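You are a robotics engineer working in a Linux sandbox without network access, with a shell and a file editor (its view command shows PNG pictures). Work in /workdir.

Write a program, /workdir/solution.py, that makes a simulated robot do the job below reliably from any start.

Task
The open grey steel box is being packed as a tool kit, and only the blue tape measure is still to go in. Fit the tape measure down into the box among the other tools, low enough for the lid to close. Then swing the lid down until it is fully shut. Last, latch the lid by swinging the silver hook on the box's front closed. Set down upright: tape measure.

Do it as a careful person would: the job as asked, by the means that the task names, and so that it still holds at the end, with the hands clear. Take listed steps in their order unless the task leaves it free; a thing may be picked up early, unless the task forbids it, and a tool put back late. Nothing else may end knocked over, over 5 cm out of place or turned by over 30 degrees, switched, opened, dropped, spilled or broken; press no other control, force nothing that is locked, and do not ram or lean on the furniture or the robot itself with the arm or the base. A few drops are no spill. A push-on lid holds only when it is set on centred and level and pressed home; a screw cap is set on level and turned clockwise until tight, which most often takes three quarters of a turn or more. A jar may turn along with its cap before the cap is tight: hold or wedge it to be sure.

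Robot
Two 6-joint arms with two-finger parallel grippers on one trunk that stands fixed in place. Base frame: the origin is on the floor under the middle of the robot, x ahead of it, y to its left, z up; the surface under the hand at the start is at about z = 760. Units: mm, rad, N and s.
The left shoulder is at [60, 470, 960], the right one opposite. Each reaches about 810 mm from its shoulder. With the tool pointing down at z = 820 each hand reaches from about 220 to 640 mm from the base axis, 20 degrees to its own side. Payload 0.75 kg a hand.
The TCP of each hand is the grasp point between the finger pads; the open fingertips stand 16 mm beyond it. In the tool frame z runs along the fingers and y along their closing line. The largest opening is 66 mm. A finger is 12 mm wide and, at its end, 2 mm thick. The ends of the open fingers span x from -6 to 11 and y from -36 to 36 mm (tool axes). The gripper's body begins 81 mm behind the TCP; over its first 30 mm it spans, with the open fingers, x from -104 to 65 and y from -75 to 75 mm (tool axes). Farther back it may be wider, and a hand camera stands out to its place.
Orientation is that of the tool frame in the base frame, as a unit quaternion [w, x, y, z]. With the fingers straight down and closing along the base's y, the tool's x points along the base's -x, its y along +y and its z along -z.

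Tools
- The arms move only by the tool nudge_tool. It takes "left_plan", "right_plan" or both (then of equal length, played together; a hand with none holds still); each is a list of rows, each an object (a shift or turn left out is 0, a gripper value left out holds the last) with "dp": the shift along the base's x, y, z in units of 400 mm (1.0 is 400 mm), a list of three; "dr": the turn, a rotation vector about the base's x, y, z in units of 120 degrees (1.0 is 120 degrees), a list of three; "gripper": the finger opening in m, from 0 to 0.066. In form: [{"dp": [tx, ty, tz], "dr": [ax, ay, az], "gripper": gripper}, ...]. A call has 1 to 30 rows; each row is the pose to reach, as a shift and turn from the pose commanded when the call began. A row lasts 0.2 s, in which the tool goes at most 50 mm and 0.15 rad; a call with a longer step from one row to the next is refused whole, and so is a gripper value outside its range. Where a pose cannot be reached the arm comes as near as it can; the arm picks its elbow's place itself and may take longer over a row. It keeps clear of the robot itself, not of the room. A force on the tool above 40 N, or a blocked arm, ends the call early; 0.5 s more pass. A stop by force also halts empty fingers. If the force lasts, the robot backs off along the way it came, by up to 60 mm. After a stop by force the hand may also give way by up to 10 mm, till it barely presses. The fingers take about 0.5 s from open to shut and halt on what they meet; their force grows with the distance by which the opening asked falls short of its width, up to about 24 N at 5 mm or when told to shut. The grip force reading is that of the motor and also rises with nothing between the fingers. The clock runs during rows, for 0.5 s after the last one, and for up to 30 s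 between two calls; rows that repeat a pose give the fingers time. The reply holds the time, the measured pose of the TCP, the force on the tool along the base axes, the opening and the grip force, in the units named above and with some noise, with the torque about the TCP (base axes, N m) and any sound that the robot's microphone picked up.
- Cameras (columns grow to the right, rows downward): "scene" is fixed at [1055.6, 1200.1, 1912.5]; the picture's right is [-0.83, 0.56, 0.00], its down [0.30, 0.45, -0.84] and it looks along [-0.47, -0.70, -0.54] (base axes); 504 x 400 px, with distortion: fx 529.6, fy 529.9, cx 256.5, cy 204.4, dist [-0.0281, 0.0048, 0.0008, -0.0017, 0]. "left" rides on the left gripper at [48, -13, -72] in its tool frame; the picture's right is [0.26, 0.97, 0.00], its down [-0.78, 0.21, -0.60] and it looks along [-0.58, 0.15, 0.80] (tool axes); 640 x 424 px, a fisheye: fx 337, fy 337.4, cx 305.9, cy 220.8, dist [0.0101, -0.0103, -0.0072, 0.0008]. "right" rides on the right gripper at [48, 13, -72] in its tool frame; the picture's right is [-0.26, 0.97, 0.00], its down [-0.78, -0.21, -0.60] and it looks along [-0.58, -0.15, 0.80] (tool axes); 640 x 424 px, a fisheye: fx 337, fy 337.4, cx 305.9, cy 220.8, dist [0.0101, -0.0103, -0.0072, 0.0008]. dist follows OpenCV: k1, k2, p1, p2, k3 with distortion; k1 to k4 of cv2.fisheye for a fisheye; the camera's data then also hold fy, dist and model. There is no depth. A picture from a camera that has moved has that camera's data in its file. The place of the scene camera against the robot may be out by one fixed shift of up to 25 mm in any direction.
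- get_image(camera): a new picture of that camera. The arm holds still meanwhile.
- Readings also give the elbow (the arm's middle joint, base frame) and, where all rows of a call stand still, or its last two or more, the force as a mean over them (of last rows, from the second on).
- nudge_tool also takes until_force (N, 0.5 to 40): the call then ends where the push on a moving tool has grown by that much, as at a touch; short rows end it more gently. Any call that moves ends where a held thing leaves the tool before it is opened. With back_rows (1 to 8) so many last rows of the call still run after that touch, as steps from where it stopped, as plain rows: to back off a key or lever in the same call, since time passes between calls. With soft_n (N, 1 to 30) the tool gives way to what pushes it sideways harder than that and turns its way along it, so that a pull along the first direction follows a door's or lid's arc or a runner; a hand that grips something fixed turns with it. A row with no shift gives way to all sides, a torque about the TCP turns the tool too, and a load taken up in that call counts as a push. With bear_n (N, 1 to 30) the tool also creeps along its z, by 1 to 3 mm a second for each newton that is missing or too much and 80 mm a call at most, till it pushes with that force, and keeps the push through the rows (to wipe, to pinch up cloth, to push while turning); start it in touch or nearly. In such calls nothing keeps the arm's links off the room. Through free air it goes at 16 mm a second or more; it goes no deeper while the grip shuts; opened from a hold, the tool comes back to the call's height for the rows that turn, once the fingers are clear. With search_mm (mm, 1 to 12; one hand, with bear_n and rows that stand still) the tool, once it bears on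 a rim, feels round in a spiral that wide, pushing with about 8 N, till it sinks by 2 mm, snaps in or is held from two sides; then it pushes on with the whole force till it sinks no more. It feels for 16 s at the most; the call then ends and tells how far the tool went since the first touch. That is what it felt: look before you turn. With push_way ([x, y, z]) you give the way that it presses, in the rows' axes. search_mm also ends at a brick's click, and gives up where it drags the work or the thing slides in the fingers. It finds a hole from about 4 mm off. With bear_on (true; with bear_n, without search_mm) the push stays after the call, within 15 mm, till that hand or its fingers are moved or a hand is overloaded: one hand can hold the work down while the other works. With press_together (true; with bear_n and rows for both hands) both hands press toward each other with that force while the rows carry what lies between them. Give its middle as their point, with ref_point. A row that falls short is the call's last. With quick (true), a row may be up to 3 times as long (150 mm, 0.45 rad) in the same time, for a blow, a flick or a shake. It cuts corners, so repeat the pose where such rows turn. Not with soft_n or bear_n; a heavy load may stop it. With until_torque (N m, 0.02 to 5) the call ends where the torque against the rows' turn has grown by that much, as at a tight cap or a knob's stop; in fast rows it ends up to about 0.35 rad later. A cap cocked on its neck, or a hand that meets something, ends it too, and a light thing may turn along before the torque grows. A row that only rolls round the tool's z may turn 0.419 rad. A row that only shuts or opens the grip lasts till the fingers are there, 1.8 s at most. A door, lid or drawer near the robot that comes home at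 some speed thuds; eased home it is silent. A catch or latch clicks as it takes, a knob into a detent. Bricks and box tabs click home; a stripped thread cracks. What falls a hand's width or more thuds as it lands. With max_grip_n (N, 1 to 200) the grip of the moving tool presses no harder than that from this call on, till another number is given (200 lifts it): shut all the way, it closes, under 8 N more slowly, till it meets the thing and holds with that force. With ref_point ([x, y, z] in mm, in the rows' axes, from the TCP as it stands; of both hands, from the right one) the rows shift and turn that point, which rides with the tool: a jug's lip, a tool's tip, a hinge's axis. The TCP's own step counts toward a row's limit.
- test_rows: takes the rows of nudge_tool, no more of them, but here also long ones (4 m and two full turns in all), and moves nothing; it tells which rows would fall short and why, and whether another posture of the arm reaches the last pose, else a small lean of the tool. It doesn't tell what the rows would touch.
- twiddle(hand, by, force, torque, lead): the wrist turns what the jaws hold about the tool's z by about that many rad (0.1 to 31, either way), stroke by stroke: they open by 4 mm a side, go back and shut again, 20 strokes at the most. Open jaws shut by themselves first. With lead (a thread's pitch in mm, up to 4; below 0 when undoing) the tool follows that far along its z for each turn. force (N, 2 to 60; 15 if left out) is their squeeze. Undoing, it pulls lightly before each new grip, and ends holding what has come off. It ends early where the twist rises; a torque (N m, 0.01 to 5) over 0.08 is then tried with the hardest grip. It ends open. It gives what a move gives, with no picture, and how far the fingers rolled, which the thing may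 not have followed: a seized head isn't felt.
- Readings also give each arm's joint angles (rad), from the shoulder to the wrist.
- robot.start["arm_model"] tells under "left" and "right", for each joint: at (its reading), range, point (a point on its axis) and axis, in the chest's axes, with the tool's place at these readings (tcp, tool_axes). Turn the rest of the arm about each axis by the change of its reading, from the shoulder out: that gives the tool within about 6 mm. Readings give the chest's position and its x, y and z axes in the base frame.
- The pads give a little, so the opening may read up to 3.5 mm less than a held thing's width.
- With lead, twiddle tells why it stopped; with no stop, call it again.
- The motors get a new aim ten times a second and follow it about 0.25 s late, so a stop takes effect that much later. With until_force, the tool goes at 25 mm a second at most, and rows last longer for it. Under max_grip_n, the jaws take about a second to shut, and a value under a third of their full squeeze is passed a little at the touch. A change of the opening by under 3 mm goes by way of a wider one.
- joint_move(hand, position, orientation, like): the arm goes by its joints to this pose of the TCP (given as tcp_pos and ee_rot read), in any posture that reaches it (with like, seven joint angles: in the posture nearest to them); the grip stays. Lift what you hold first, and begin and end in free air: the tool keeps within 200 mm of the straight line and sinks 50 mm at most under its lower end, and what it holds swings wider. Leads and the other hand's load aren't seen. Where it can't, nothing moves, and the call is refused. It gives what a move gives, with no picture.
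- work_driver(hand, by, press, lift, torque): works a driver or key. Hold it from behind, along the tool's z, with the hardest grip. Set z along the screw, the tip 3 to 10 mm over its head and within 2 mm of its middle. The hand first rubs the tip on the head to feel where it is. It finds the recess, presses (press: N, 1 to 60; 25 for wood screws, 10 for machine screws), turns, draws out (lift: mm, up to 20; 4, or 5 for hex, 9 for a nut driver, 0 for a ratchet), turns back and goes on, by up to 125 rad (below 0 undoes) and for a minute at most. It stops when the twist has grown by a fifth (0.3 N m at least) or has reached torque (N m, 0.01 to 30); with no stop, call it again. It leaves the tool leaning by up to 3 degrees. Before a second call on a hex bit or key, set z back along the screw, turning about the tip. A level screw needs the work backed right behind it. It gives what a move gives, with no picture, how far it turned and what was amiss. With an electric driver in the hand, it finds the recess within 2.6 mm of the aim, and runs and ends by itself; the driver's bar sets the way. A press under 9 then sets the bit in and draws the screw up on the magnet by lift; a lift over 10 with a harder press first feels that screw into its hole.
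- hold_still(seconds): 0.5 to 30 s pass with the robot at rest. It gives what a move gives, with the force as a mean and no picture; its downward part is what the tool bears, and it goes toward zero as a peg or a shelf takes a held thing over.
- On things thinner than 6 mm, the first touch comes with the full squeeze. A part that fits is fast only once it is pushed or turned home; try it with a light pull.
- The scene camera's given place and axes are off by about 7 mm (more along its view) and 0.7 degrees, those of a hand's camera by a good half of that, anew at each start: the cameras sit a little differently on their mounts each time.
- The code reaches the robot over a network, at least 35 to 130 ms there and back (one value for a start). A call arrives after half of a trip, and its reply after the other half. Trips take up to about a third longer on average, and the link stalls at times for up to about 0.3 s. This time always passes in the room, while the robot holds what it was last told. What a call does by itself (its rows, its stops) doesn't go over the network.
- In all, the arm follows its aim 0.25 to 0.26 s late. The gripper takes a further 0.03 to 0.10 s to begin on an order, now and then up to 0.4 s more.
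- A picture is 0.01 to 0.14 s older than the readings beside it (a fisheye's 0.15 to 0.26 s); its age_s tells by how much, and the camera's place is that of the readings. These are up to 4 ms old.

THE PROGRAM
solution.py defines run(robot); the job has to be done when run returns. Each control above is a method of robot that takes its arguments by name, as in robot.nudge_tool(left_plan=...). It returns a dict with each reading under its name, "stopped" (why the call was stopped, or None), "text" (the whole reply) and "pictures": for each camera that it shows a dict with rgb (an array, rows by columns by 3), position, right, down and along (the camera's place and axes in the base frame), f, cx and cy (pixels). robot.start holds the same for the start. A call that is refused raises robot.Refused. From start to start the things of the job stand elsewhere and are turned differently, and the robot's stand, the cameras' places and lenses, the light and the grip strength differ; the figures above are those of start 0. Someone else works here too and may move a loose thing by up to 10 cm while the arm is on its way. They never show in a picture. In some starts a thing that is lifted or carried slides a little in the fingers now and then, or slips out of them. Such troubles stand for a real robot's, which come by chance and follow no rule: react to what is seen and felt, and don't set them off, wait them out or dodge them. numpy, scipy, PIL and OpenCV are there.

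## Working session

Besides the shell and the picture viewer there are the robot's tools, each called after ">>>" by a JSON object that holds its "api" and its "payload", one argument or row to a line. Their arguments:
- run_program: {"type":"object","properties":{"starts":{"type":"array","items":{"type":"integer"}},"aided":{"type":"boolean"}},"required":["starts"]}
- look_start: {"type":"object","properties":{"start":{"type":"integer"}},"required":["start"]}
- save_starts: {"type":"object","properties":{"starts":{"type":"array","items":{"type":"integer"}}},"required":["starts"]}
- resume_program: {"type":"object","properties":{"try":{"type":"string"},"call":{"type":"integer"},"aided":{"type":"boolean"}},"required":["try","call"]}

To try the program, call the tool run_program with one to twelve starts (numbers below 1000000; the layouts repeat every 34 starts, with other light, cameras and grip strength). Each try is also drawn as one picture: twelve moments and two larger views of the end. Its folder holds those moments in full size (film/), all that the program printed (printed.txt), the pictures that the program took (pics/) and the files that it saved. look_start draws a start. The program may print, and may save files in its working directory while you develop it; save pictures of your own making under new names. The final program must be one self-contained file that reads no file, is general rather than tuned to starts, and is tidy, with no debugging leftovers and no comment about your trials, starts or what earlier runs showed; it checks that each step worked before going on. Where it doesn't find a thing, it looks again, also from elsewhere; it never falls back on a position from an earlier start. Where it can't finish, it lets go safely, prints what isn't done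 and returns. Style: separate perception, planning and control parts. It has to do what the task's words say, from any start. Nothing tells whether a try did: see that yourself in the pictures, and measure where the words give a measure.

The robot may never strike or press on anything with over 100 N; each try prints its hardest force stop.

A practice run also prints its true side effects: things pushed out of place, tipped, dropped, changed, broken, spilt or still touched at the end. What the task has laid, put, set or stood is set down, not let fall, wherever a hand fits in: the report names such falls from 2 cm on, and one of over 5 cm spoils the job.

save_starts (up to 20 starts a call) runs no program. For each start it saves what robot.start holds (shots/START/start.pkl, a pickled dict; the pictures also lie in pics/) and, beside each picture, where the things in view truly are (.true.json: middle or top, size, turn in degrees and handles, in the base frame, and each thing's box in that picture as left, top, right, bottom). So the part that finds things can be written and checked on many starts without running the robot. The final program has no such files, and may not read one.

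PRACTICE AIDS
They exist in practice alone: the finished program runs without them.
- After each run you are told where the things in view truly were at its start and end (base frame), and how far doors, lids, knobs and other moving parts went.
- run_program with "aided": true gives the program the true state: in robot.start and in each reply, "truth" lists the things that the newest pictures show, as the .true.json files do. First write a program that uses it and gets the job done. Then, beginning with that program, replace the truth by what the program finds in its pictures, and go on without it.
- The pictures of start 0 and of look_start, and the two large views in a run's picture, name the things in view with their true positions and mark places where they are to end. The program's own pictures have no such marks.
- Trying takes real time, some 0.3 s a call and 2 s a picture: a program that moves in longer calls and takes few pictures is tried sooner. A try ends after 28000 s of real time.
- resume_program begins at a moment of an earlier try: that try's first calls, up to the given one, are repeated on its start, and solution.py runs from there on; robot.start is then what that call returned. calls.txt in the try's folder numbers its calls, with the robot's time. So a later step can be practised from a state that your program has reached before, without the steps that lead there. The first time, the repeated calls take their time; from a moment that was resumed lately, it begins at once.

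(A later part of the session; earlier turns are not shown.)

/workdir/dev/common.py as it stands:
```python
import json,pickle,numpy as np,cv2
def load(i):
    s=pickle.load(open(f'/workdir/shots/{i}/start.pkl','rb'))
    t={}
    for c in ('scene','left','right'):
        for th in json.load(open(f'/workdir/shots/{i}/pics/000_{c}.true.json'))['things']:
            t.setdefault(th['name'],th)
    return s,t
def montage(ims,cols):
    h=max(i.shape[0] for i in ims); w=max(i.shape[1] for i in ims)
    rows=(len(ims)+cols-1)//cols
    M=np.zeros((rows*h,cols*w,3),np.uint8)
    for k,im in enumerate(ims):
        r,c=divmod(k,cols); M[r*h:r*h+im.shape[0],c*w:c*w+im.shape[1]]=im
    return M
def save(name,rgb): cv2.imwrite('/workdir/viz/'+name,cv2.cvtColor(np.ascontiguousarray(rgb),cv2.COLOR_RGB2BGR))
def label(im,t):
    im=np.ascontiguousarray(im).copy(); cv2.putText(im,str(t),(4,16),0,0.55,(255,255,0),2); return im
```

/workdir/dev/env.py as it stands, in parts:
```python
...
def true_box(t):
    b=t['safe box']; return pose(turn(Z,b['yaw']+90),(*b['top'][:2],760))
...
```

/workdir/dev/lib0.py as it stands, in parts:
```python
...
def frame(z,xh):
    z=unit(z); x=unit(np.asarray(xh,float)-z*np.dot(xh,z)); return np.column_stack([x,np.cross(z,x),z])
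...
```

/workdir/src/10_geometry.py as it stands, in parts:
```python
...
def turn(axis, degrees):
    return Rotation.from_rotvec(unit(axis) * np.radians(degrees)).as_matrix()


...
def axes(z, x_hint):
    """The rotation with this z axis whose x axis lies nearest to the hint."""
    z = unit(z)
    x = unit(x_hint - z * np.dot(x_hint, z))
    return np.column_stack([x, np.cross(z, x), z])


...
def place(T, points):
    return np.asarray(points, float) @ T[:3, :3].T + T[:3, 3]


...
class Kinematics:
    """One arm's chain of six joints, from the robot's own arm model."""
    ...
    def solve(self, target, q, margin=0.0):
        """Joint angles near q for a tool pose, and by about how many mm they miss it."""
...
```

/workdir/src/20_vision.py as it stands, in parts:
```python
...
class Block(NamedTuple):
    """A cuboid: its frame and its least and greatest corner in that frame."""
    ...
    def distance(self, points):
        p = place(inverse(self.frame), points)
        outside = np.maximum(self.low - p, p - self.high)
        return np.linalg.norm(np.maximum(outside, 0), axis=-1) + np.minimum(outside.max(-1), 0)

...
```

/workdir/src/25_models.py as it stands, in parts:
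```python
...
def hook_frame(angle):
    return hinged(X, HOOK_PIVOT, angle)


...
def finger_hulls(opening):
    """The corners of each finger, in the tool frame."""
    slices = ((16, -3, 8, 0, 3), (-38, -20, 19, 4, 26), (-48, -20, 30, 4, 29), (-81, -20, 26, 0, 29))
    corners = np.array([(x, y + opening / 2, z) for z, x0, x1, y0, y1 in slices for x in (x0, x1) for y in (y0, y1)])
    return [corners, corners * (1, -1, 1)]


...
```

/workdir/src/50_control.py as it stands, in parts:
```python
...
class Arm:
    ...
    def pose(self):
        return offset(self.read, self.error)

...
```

View /workdir/viz/a.png

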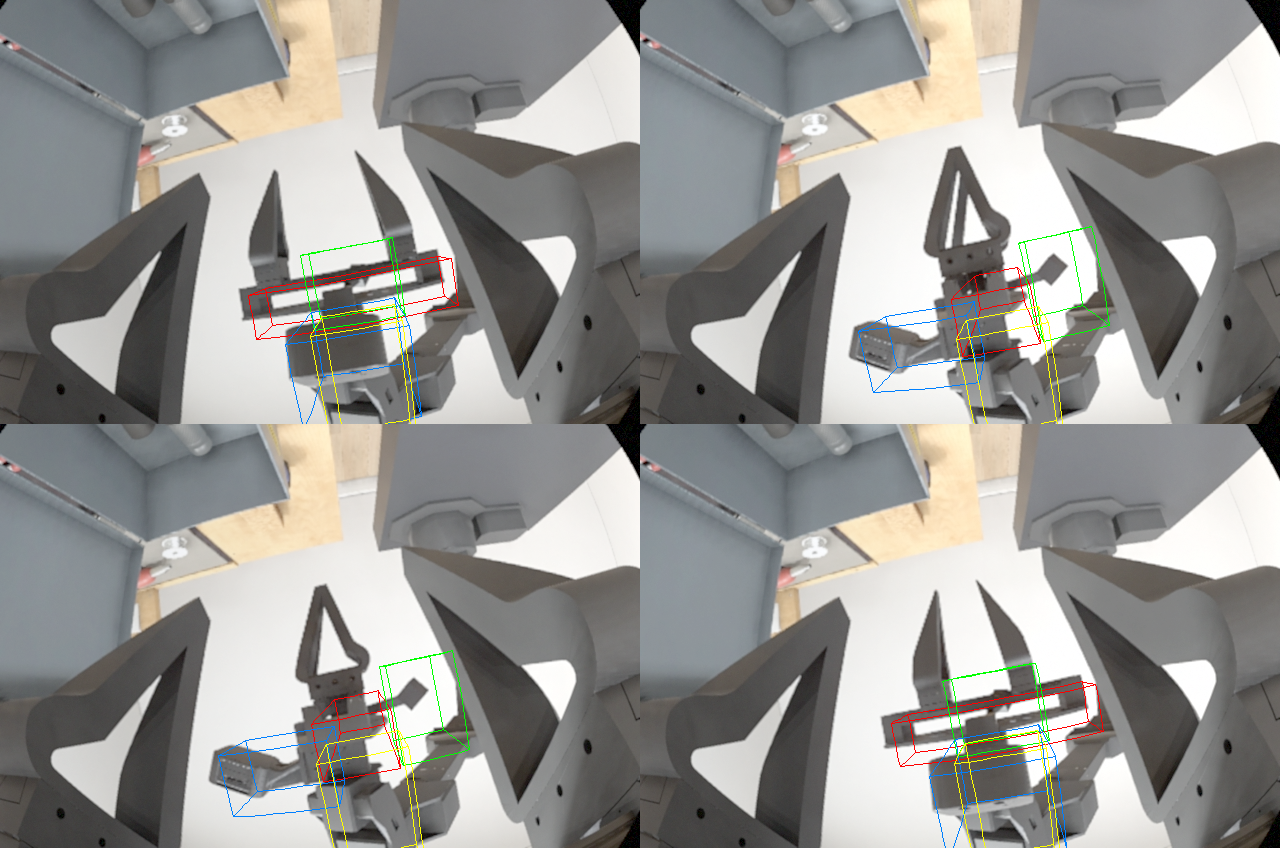

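```bash
cd /workdir; cat >> src/25_models.py <<'E'


def lattice(low, high, spacing):
    sides = [np.linspace(a, b, int((b - a) / spacing) + 2) for a, b in zip(low, high)]
    return np.stack(np.meshgrid(*sides), -1).reshape(-1, 3)


# The rail, the camera, the housing opposite it and the wrist, in the tool frame.
PALM = np.vstack([lattice(low, high, 14) for low, high in (
    ((-22, -75, -115), (22, 75, -81)), ((22, -28, -102), (66, 28, -68)),
    ((-104, -28, -148), (-22, 28, -98)), ((-32, -32, -230), (32, 32, -115)))])


def finger_points(opening):
    """Points along the fingers' long edges, in the tool frame."""
    slices = np.reshape(finger_hulls(opening), (2, -1, 4, 3))
    return np.linspace(slices[:, :-1], slices[:, 1:], 7).reshape(-1, 3)
E
cd dev; cat > t13.py <<'E'
from env import *
s,t=load(0); K=Kinematics(s['arm_model']['right'],pose(position=s['chest position']))
boxes=[true_box(load(i)[1]) for i in range(34)]
B=[Block(np.eye(4),(-100,-195,0),(100,195,147)),Block(np.eye(4),(-117,61,138),(-100,131,143))]
PL=Block(np.eye(4),(-300,-600,0),(178,600,840))
F=finger_points(0); Fb=F[F[:,2]<-12]; H=np.vstack([Fb,PALM])
def tip(a,r=32): return place(hook_frame(a),(-116,-14.5,95+r))
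res=[]
for az in range(20,91,10):
  for pitch in range(25,71,5):
    z=turn(Z,az)@turn(Y,pitch)@X
    for roll in range(0,360,15):
        R=axes(z,-X)@turn(Z,roll)
        Ts=[pose(R,tip(a)-R@(2.5,0,15)) for a in(92,45,-5)]
        c=min(b.distance(place(T,PALM)).min() for T in Ts for b in B); cf=min(b.distance(place(T,Fb)).min() for T in Ts for b in B)
        if c<10 or cf<8: continue
        cp=min(PL.distance(place(boxes[k]@Ts[0],H)).min() for k in(25,28,6))
        if cp<8: continue
        # slope of the finger's upper outline inside the tab's slab
        P=place(Ts[0],np.linspace(np.reshape(finger_hulls(0),(2,-1,4,3))[:,0].reshape(-1,3)[:,None],np.reshape(finger_hulls(0),(2,-1,4,3))[:,1].reshape(-1,3)[None],30).reshape(-1,3))-tip(92)
        P=P[(P[:,0]>-8)]; hi=P[:,2].max(); Q=P[(P[:,2]>10)&(P[:,2]<14)]
        slope=np.degrees(np.arctan2(12,-Q[:,1].max()+3)) if len(Q) else 0
        ok=0; worst=9
        for k in(25,28,2,14,23,9,0,15):
            good=True; q=np.array([-.6,0,1.8,0,1,0.])
            best=None
            for seed in([-.6,0,1.8,a,1,b] for a in(0,1,-1) for b in(-1.5,1.5)):
                q=np.array(seed); m=9
                for T in Ts:
                    q,e=K.solve(boxes[k]@T,q,.03)
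                    if e>.5 or q[2]<.3: m=-1; break
                    m=min(m,(q-K.limits[:,0]).min(),(K.limits[:,1]-q).min(),abs(q[4]))
                if m>0: break
            if m<=0: break
            ok+=1; worst=min(worst,m)
        if ok==8: res.append((az,pitch,roll,round(c),round(cf),round(cp),round(slope),round(hi),round(worst,2),q.round(1)))
res.sort(key=lambda r:r[6]-min(r[3],r[5],25))
for r in res[:45]: print(*r)
print(len(res))
E
time python3 t13.py
```

```text
60 45 0 11 13 9 77 61 0.01 [ 1.1  0.1  2.2  1.7 -0.1 -0.4]
60 50 0 16 11 12 81 62 0.03 [ 1.1  0.1  2.1  2.5 -0.2 -1.2]
50 45 15 10 13 9 79 59 0.05 [ 1.2  0.2  2.2  1.8 -0.3 -0.2]
50 55 15 23 9 16 86 62 0.04 [ 1.2  0.2  2.1 -0.6  0.4  2.1]
60 55 0 20 10 15 85 62 0.07 [ 1.1  0.1  2.1 -0.3  0.3  1.6]
50 45 0 21 17 8 79 61 0.04 [ 1.2  0.2  2.2  1.8 -0.3 -0.4]
50 50 0 27 15 12 83 62 0.05 [ 1.2  0.2  2.1 -0.9  0.4  2.2]
50 50 15 17 11 12 83 61 0.05 [ 1.2  0.2  2.1  2.2 -0.3 -0.6]
50 55 0 29 13 15 87 63 0.04 [ 1.2  0.2  2.1 -0.6  0.4  1.9]
50 60 0 24 11 19 91 63 0.16 [ 1.2  0.2  2.  -0.4  0.5  1.7]
50 45 345 21 13 9 82 51 0.06 [ 1.2  0.2  2.2  1.8 -0.3 -0.7]
40 45 210 13 18 9 83 58 0.13 [ 1.3  0.2  2.1 -1.2  0.5 -0. ]
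40 60 15 36 10 19 93 63 0.19 [ 1.2  0.2  1.9 -0.5  0.6  2. ]
50 50 345 16 11 12 86 60 0.04 [ 1.2  0.2  2.1 -0.9  0.4  2. ]
40 45 15 24 17 9 84 61 0.12 [ 1.3  0.2  2.1  1.9 -0.5 -0.3]
40 50 15 29 15 12 87 62 0.13 [ 1.3  0.2  2.1 -1.   0.5  2.6]
40 50 210 11 14 12 86 59 0.15 [ 1.3  0.2  2.1 -1.   0.5 -0.3]
40 55 15 33 13 15 90 63 0.12 [ 1.2  0.2  2.  -0.7  0.5  2.3]
30 45 30 31 19 9 85 60 0.05 [ 1.3  0.2  2.1  2.  -0.7 -0.1]
30 50 30 32 16 12 88 62 0.19 [ 1.3  0.2  2.   2.2 -0.7 -0.4]
40 45 0 35 21 8 84 54 0.04 [ 1.3  0.2  2.1 -1.2  0.5  2.6]
40 50 0 37 19 12 88 63 0.05 [ 1.3  0.2  2.1 -1.   0.5  2.3]
40 60 0 30 14 19 95 63 0.19 [ 1.2  0.2  1.9 -0.5  0.6  1.8]
50 55 90 17 11 14 90 60 0.03 [ 1.2  0.2  2.1  2.5 -0.4  0.3]
50 65 0 19 9 22 95 63 0.3 [ 1.2  0.2  1.9 -0.3  0.6  1.5]
40 45 345 32 17 9 86 44 0.11 [ 1.3  0.2  2.1 -1.2  0.5  2.3]
40 50 345 26 15 13 90 52 0.14 [ 1.3  0.2  2.1 -1.   0.5  2. ]
40 55 0 36 16 15 92 63 0.12 [ 1.2  0.2  2.  -0.7  0.5  2. ]
40 65 0 25 11 22 99 62 0.31 [ 1.2  0.2  1.9 -0.4  0.7  1.6]
40 55 345 20 13 16 94 56 0.12 [ 1.2  0.2  2.  -0.7  0.5  1.7]
20 60 30 46 11 19 98 63 0.34 [ 1.3  0.3  1.8 -0.6  0.8  2.3]
30 45 15 40 21 8 87 54 0.2 [ 1.3  0.2  2.1  2.  -0.7 -0.4]
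30 50 15 42 18 12 91 63 0.18 [ 1.3  0.2  2.  -1.   0.7  2.5]
30 55 15 43 15 15 94 63 0.26 [ 1.3  0.2  2.  -0.8  0.7  2.3]
30 60 15 43 12 19 98 63 0.29 [ 1.3  0.2  1.9 -0.6  0.7  2.1]
30 65 15 39 9 22 101 63 0.37 [ 1.2  0.3  1.8 -0.4  0.8  1.9]
40 50 165 16 17 11 90 41 0.15 [ 1.3  0.2  2.1 -1.   0.5 -1.1]
40 50 180 10 22 10 89 46 0.15 [ 1.3  0.2  2.1 -1.   0.5 -0.8]
50 55 270 19 11 16 95 62 0.03 [ 1.2  0.2  2.  -0.6  0.4  0.3]
30 50 210 21 19 11 91 60 0.32 [ 1.3  0.2  2.  -1.   0.7 -0.4]
30 55 210 17 15 14 94 61 0.28 [ 1.3  0.2  1.9 -0.8  0.7 -0.6]
40 55 90 25 15 14 94 61 0.12 [ 1.2  0.2  2.   2.4 -0.5  0.4]
40 55 165 16 13 14 94 49 0.13 [ 1.3  0.2  2.  -0.7  0.5 -1.4]
50 45 255 15 13 9 89 62 0.06 [ 1.2  0.2  2.2 -1.3  0.3  0.9]
50 45 270 12 16 9 89 61 0.05 [ 1.2  0.2  2.2 -1.3  0.3  1.1]
253
real	0m26.393s
user	0m26.304s
sys	0m0.220s
```

```bash
cd /workdir/dev; cat > t14.py <<'E'
from env import *
s,t=load(0); K=Kinematics(s['arm_model']['right'],pose(position=s['chest position']))
boxes=[true_box(load(i)[1]) for i in range(34)]
B=[Block(np.eye(4),(-100,-195,0),(100,195,147)),Block(np.eye(4),(-117,61,138),(-100,131,143)),Block(np.eye(4),(-112,-4,130),(-100,4,140))]
PL=Block(np.eye(4),(-300,-600,0),(178,600,840))
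F=finger_points(66); H=np.vstack([F,PALM])
def tip(a,r=32): return place(hook_frame(a),(-117,-14.5,95+r))
res=[]
for az in range(25,76,5):
  for pitch in range(25,56,5):
    z=turn(Z,az)@turn(Y,pitch)@X
    for roll in range(-60,61,10):
        R=axes(z,-X)@turn(Z,roll); lo=-np.sign(R[2,1])
        Ts=[pose(R,tip(a)-R@(2.5,33*lo,15)) for a in(85,65,45,20,-5)]
        own=F[(F[:,1]*lo>0)&(F[:,2]<-8)]; oth=F[F[:,1]*lo<0]
        c,cf,co=(min(b.distance(place(T,P)).min() for T in Ts for b in B) for P in(PALM,own,oth))
        if c<14 or cf<9 or co<12: continue
        n=-lo*R[:,1]; slope=np.degrees(np.arctan2(n[1],n[2]))
        ok=[]
        for k in range(34):
            if PL.distance(place(boxes[k]@Ts[0],H)).min()<6: continue
            q=np.array([1.2,.2,2,-1,.8,2]); m=9
            for T in Ts[::2]:
                q,e=K.solve(boxes[k]@T,q,.03)
                if e>.5 or q[2]<.3: m=-1; break
                m=min(m,q[4])
            if m>.3: ok.append(k)
            elif k==0: break
        if len(ok)>15: res.append((az,pitch,roll,round(c),round(cf),round(co),'slope',round(slope),len(ok),[k for k in range(34) if k not in ok][:6],q.round(1)))
res.sort(key=lambda r:(-r[8],r[7]))
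for r in res[:30]: print(*r)
print(len(res))
for r in sorted(res,key=lambda r:r[7])[:8]: print(*r)
E
time python3 t14.py
```

```text
30 55 -20 39 14 17 slope 81 34 [] [ 1.3  0.1  2.1 -0.8  0.6  1.6]
30 45 0 56 22 12 slope 63 33 [25] [ 1.4  0.1  2.2 -1.2  0.6  2.4]
35 45 -10 47 19 19 slope 66 33 [25] [ 1.4  0.1  2.2 -1.2  0.5  2.3]
25 40 -10 61 23 14 slope 70 33 [25] [ 1.4  0.2  2.2 -1.3  0.7  2.5]
30 45 -10 51 20 15 slope 70 33 [25] [ 1.4  0.1  2.2 -1.2  0.6  2.3]
35 45 -20 43 17 19 slope 72 33 [25] [ 1.4  0.1  2.2 -1.2  0.5  2.2]
30 40 -20 53 21 18 slope 73 33 [25] [ 1.4  0.1  2.2 -1.4  0.7  2.4]
30 45 -20 47 19 16 slope 76 33 [25] [ 1.4  0.1  2.2 -1.2  0.6  2.1]
35 40 -30 45 18 25 slope 76 33 [25] [ 1.4  0.1  2.3 -1.5  0.6  2.3]
25 40 -20 57 22 15 slope 77 33 [25] [ 1.5  0.2  2.2 -1.3  0.7  2.3]
35 55 -20 35 13 17 slope 78 33 [14] [ 1.3  0.1  2.1 -0.8  0.6  1.6]
30 50 -20 43 16 16 slope 79 33 [25] [ 1.4  0.1  2.1 -1.   0.6  1.9]
35 45 -30 40 16 25 slope 79 33 [25] [ 1.4  0.1  2.2 -1.2  0.5  2. ]
40 40 -40 37 16 34 slope 79 33 [25] [ 1.4  0.1  2.3 -1.6  0.5  2.3]
25 45 -20 52 20 15 slope 80 33 [25] [ 1.4  0.2  2.1 -1.1  0.7  2.1]
30 40 -30 50 20 23 slope 80 33 [25] [ 1.4  0.1  2.2 -1.4  0.7  2.2]
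35 50 -30 37 14 26 slope 81 33 [14] [ 1.4  0.1  2.2 -1.   0.5  1.8]
25 50 -20 47 17 16 slope 82 33 [25] [ 1.4  0.2  2.1 -1.   0.7  1.9]
30 45 -30 46 18 24 slope 83 33 [25] [ 1.4  0.1  2.2 -1.2  0.6  2. ]
35 55 -30 35 12 27 slope 83 33 [14] [ 1.3  0.1  2.1 -0.8  0.6  1.5]
25 55 -20 43 15 16 slope 84 33 [25] [ 1.4  0.2  2.1 -0.8  0.7  1.6]
30 40 -10 57 22 18 slope 66 32 [14, 25] [ 1.4  0.1  2.2 -1.4  0.7  2.5]
35 40 -20 48 19 21 slope 69 32 [14, 25] [ 1.4  0.1  2.3 -1.4  0.6  2.5]
35 50 -10 42 17 15 slope 70 32 [14, 25] [ 1.3  0.1  2.2 -1.   0.5  2. ]
40 40 -30 39 17 28 slope 71 32 [14, 25] [ 1.4  0.1  2.3 -1.5  0.5  2.4]
35 50 -20 38 15 18 slope 75 32 [14, 25] [ 1.3  0.1  2.2 -1.   0.5  1.9]
40 45 -30 35 15 27 slope 75 31 [14, 19, 25] [ 1.4  0.1  2.3 -1.3  0.5  2.1]
40 55 -20 31 12 19 slope 75 31 [14, 26, 30] [ 1.3  0.1  2.1 -0.7  0.5  1.6]
40 50 -30 32 13 27 slope 78 31 [14, 19, 26] [ 1.3  0.1  2.2 -1.   0.5  1.8]
40 55 -30 31 11 28 slope 80 31 [14, 26, 30] [ 1.3  0.1  2.1 -0.7  0.5  1.5]
75
40 40 -10 48 19 17 slope 58 20 [5, 6, 9, 13, 14, 19] [ 1.3  0.1  2.4 -1.9  0.5  3. ]
30 40 0 62 24 12 slope 59 28 [14, 24, 25, 26, 28, 30] [ 1.4  0.1  2.2 -1.4  0.6  2.7]
25 35 0 72 27 13 slope 59 20 [5, 6, 9, 13, 14, 22] [ 1.4  0.2  2.3 -1.6  0.8  3. ]
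45 45 -10 38 16 17 slope 60 24 [2, 4, 7, 10, 14, 18] [ 1.3  0.   2.3 -1.3  0.4  2.4]
45 40 -20 38 16 25 slope 61 18 [2, 5, 6, 9, 10, 13] [ 1.3  0.1  2.4 -2.1  0.4  3. ]
35 40 -10 53 21 19 slope 62 30 [14, 25, 26, 30] [ 1.4  0.1  2.3 -1.4  0.6  2.6]
30 35 -10 63 24 19 slope 62 20 [5, 6, 9, 13, 14, 22] [ 1.4  0.2  2.4 -1.8  0.7  3. ]
30 45 0 56 22 12 slope 63 33 [25] [ 1.4  0.1  2.2 -1.2  0.6  2.4]
real	0m16.660s
user	0m16.699s
sys	0m0.136s
```

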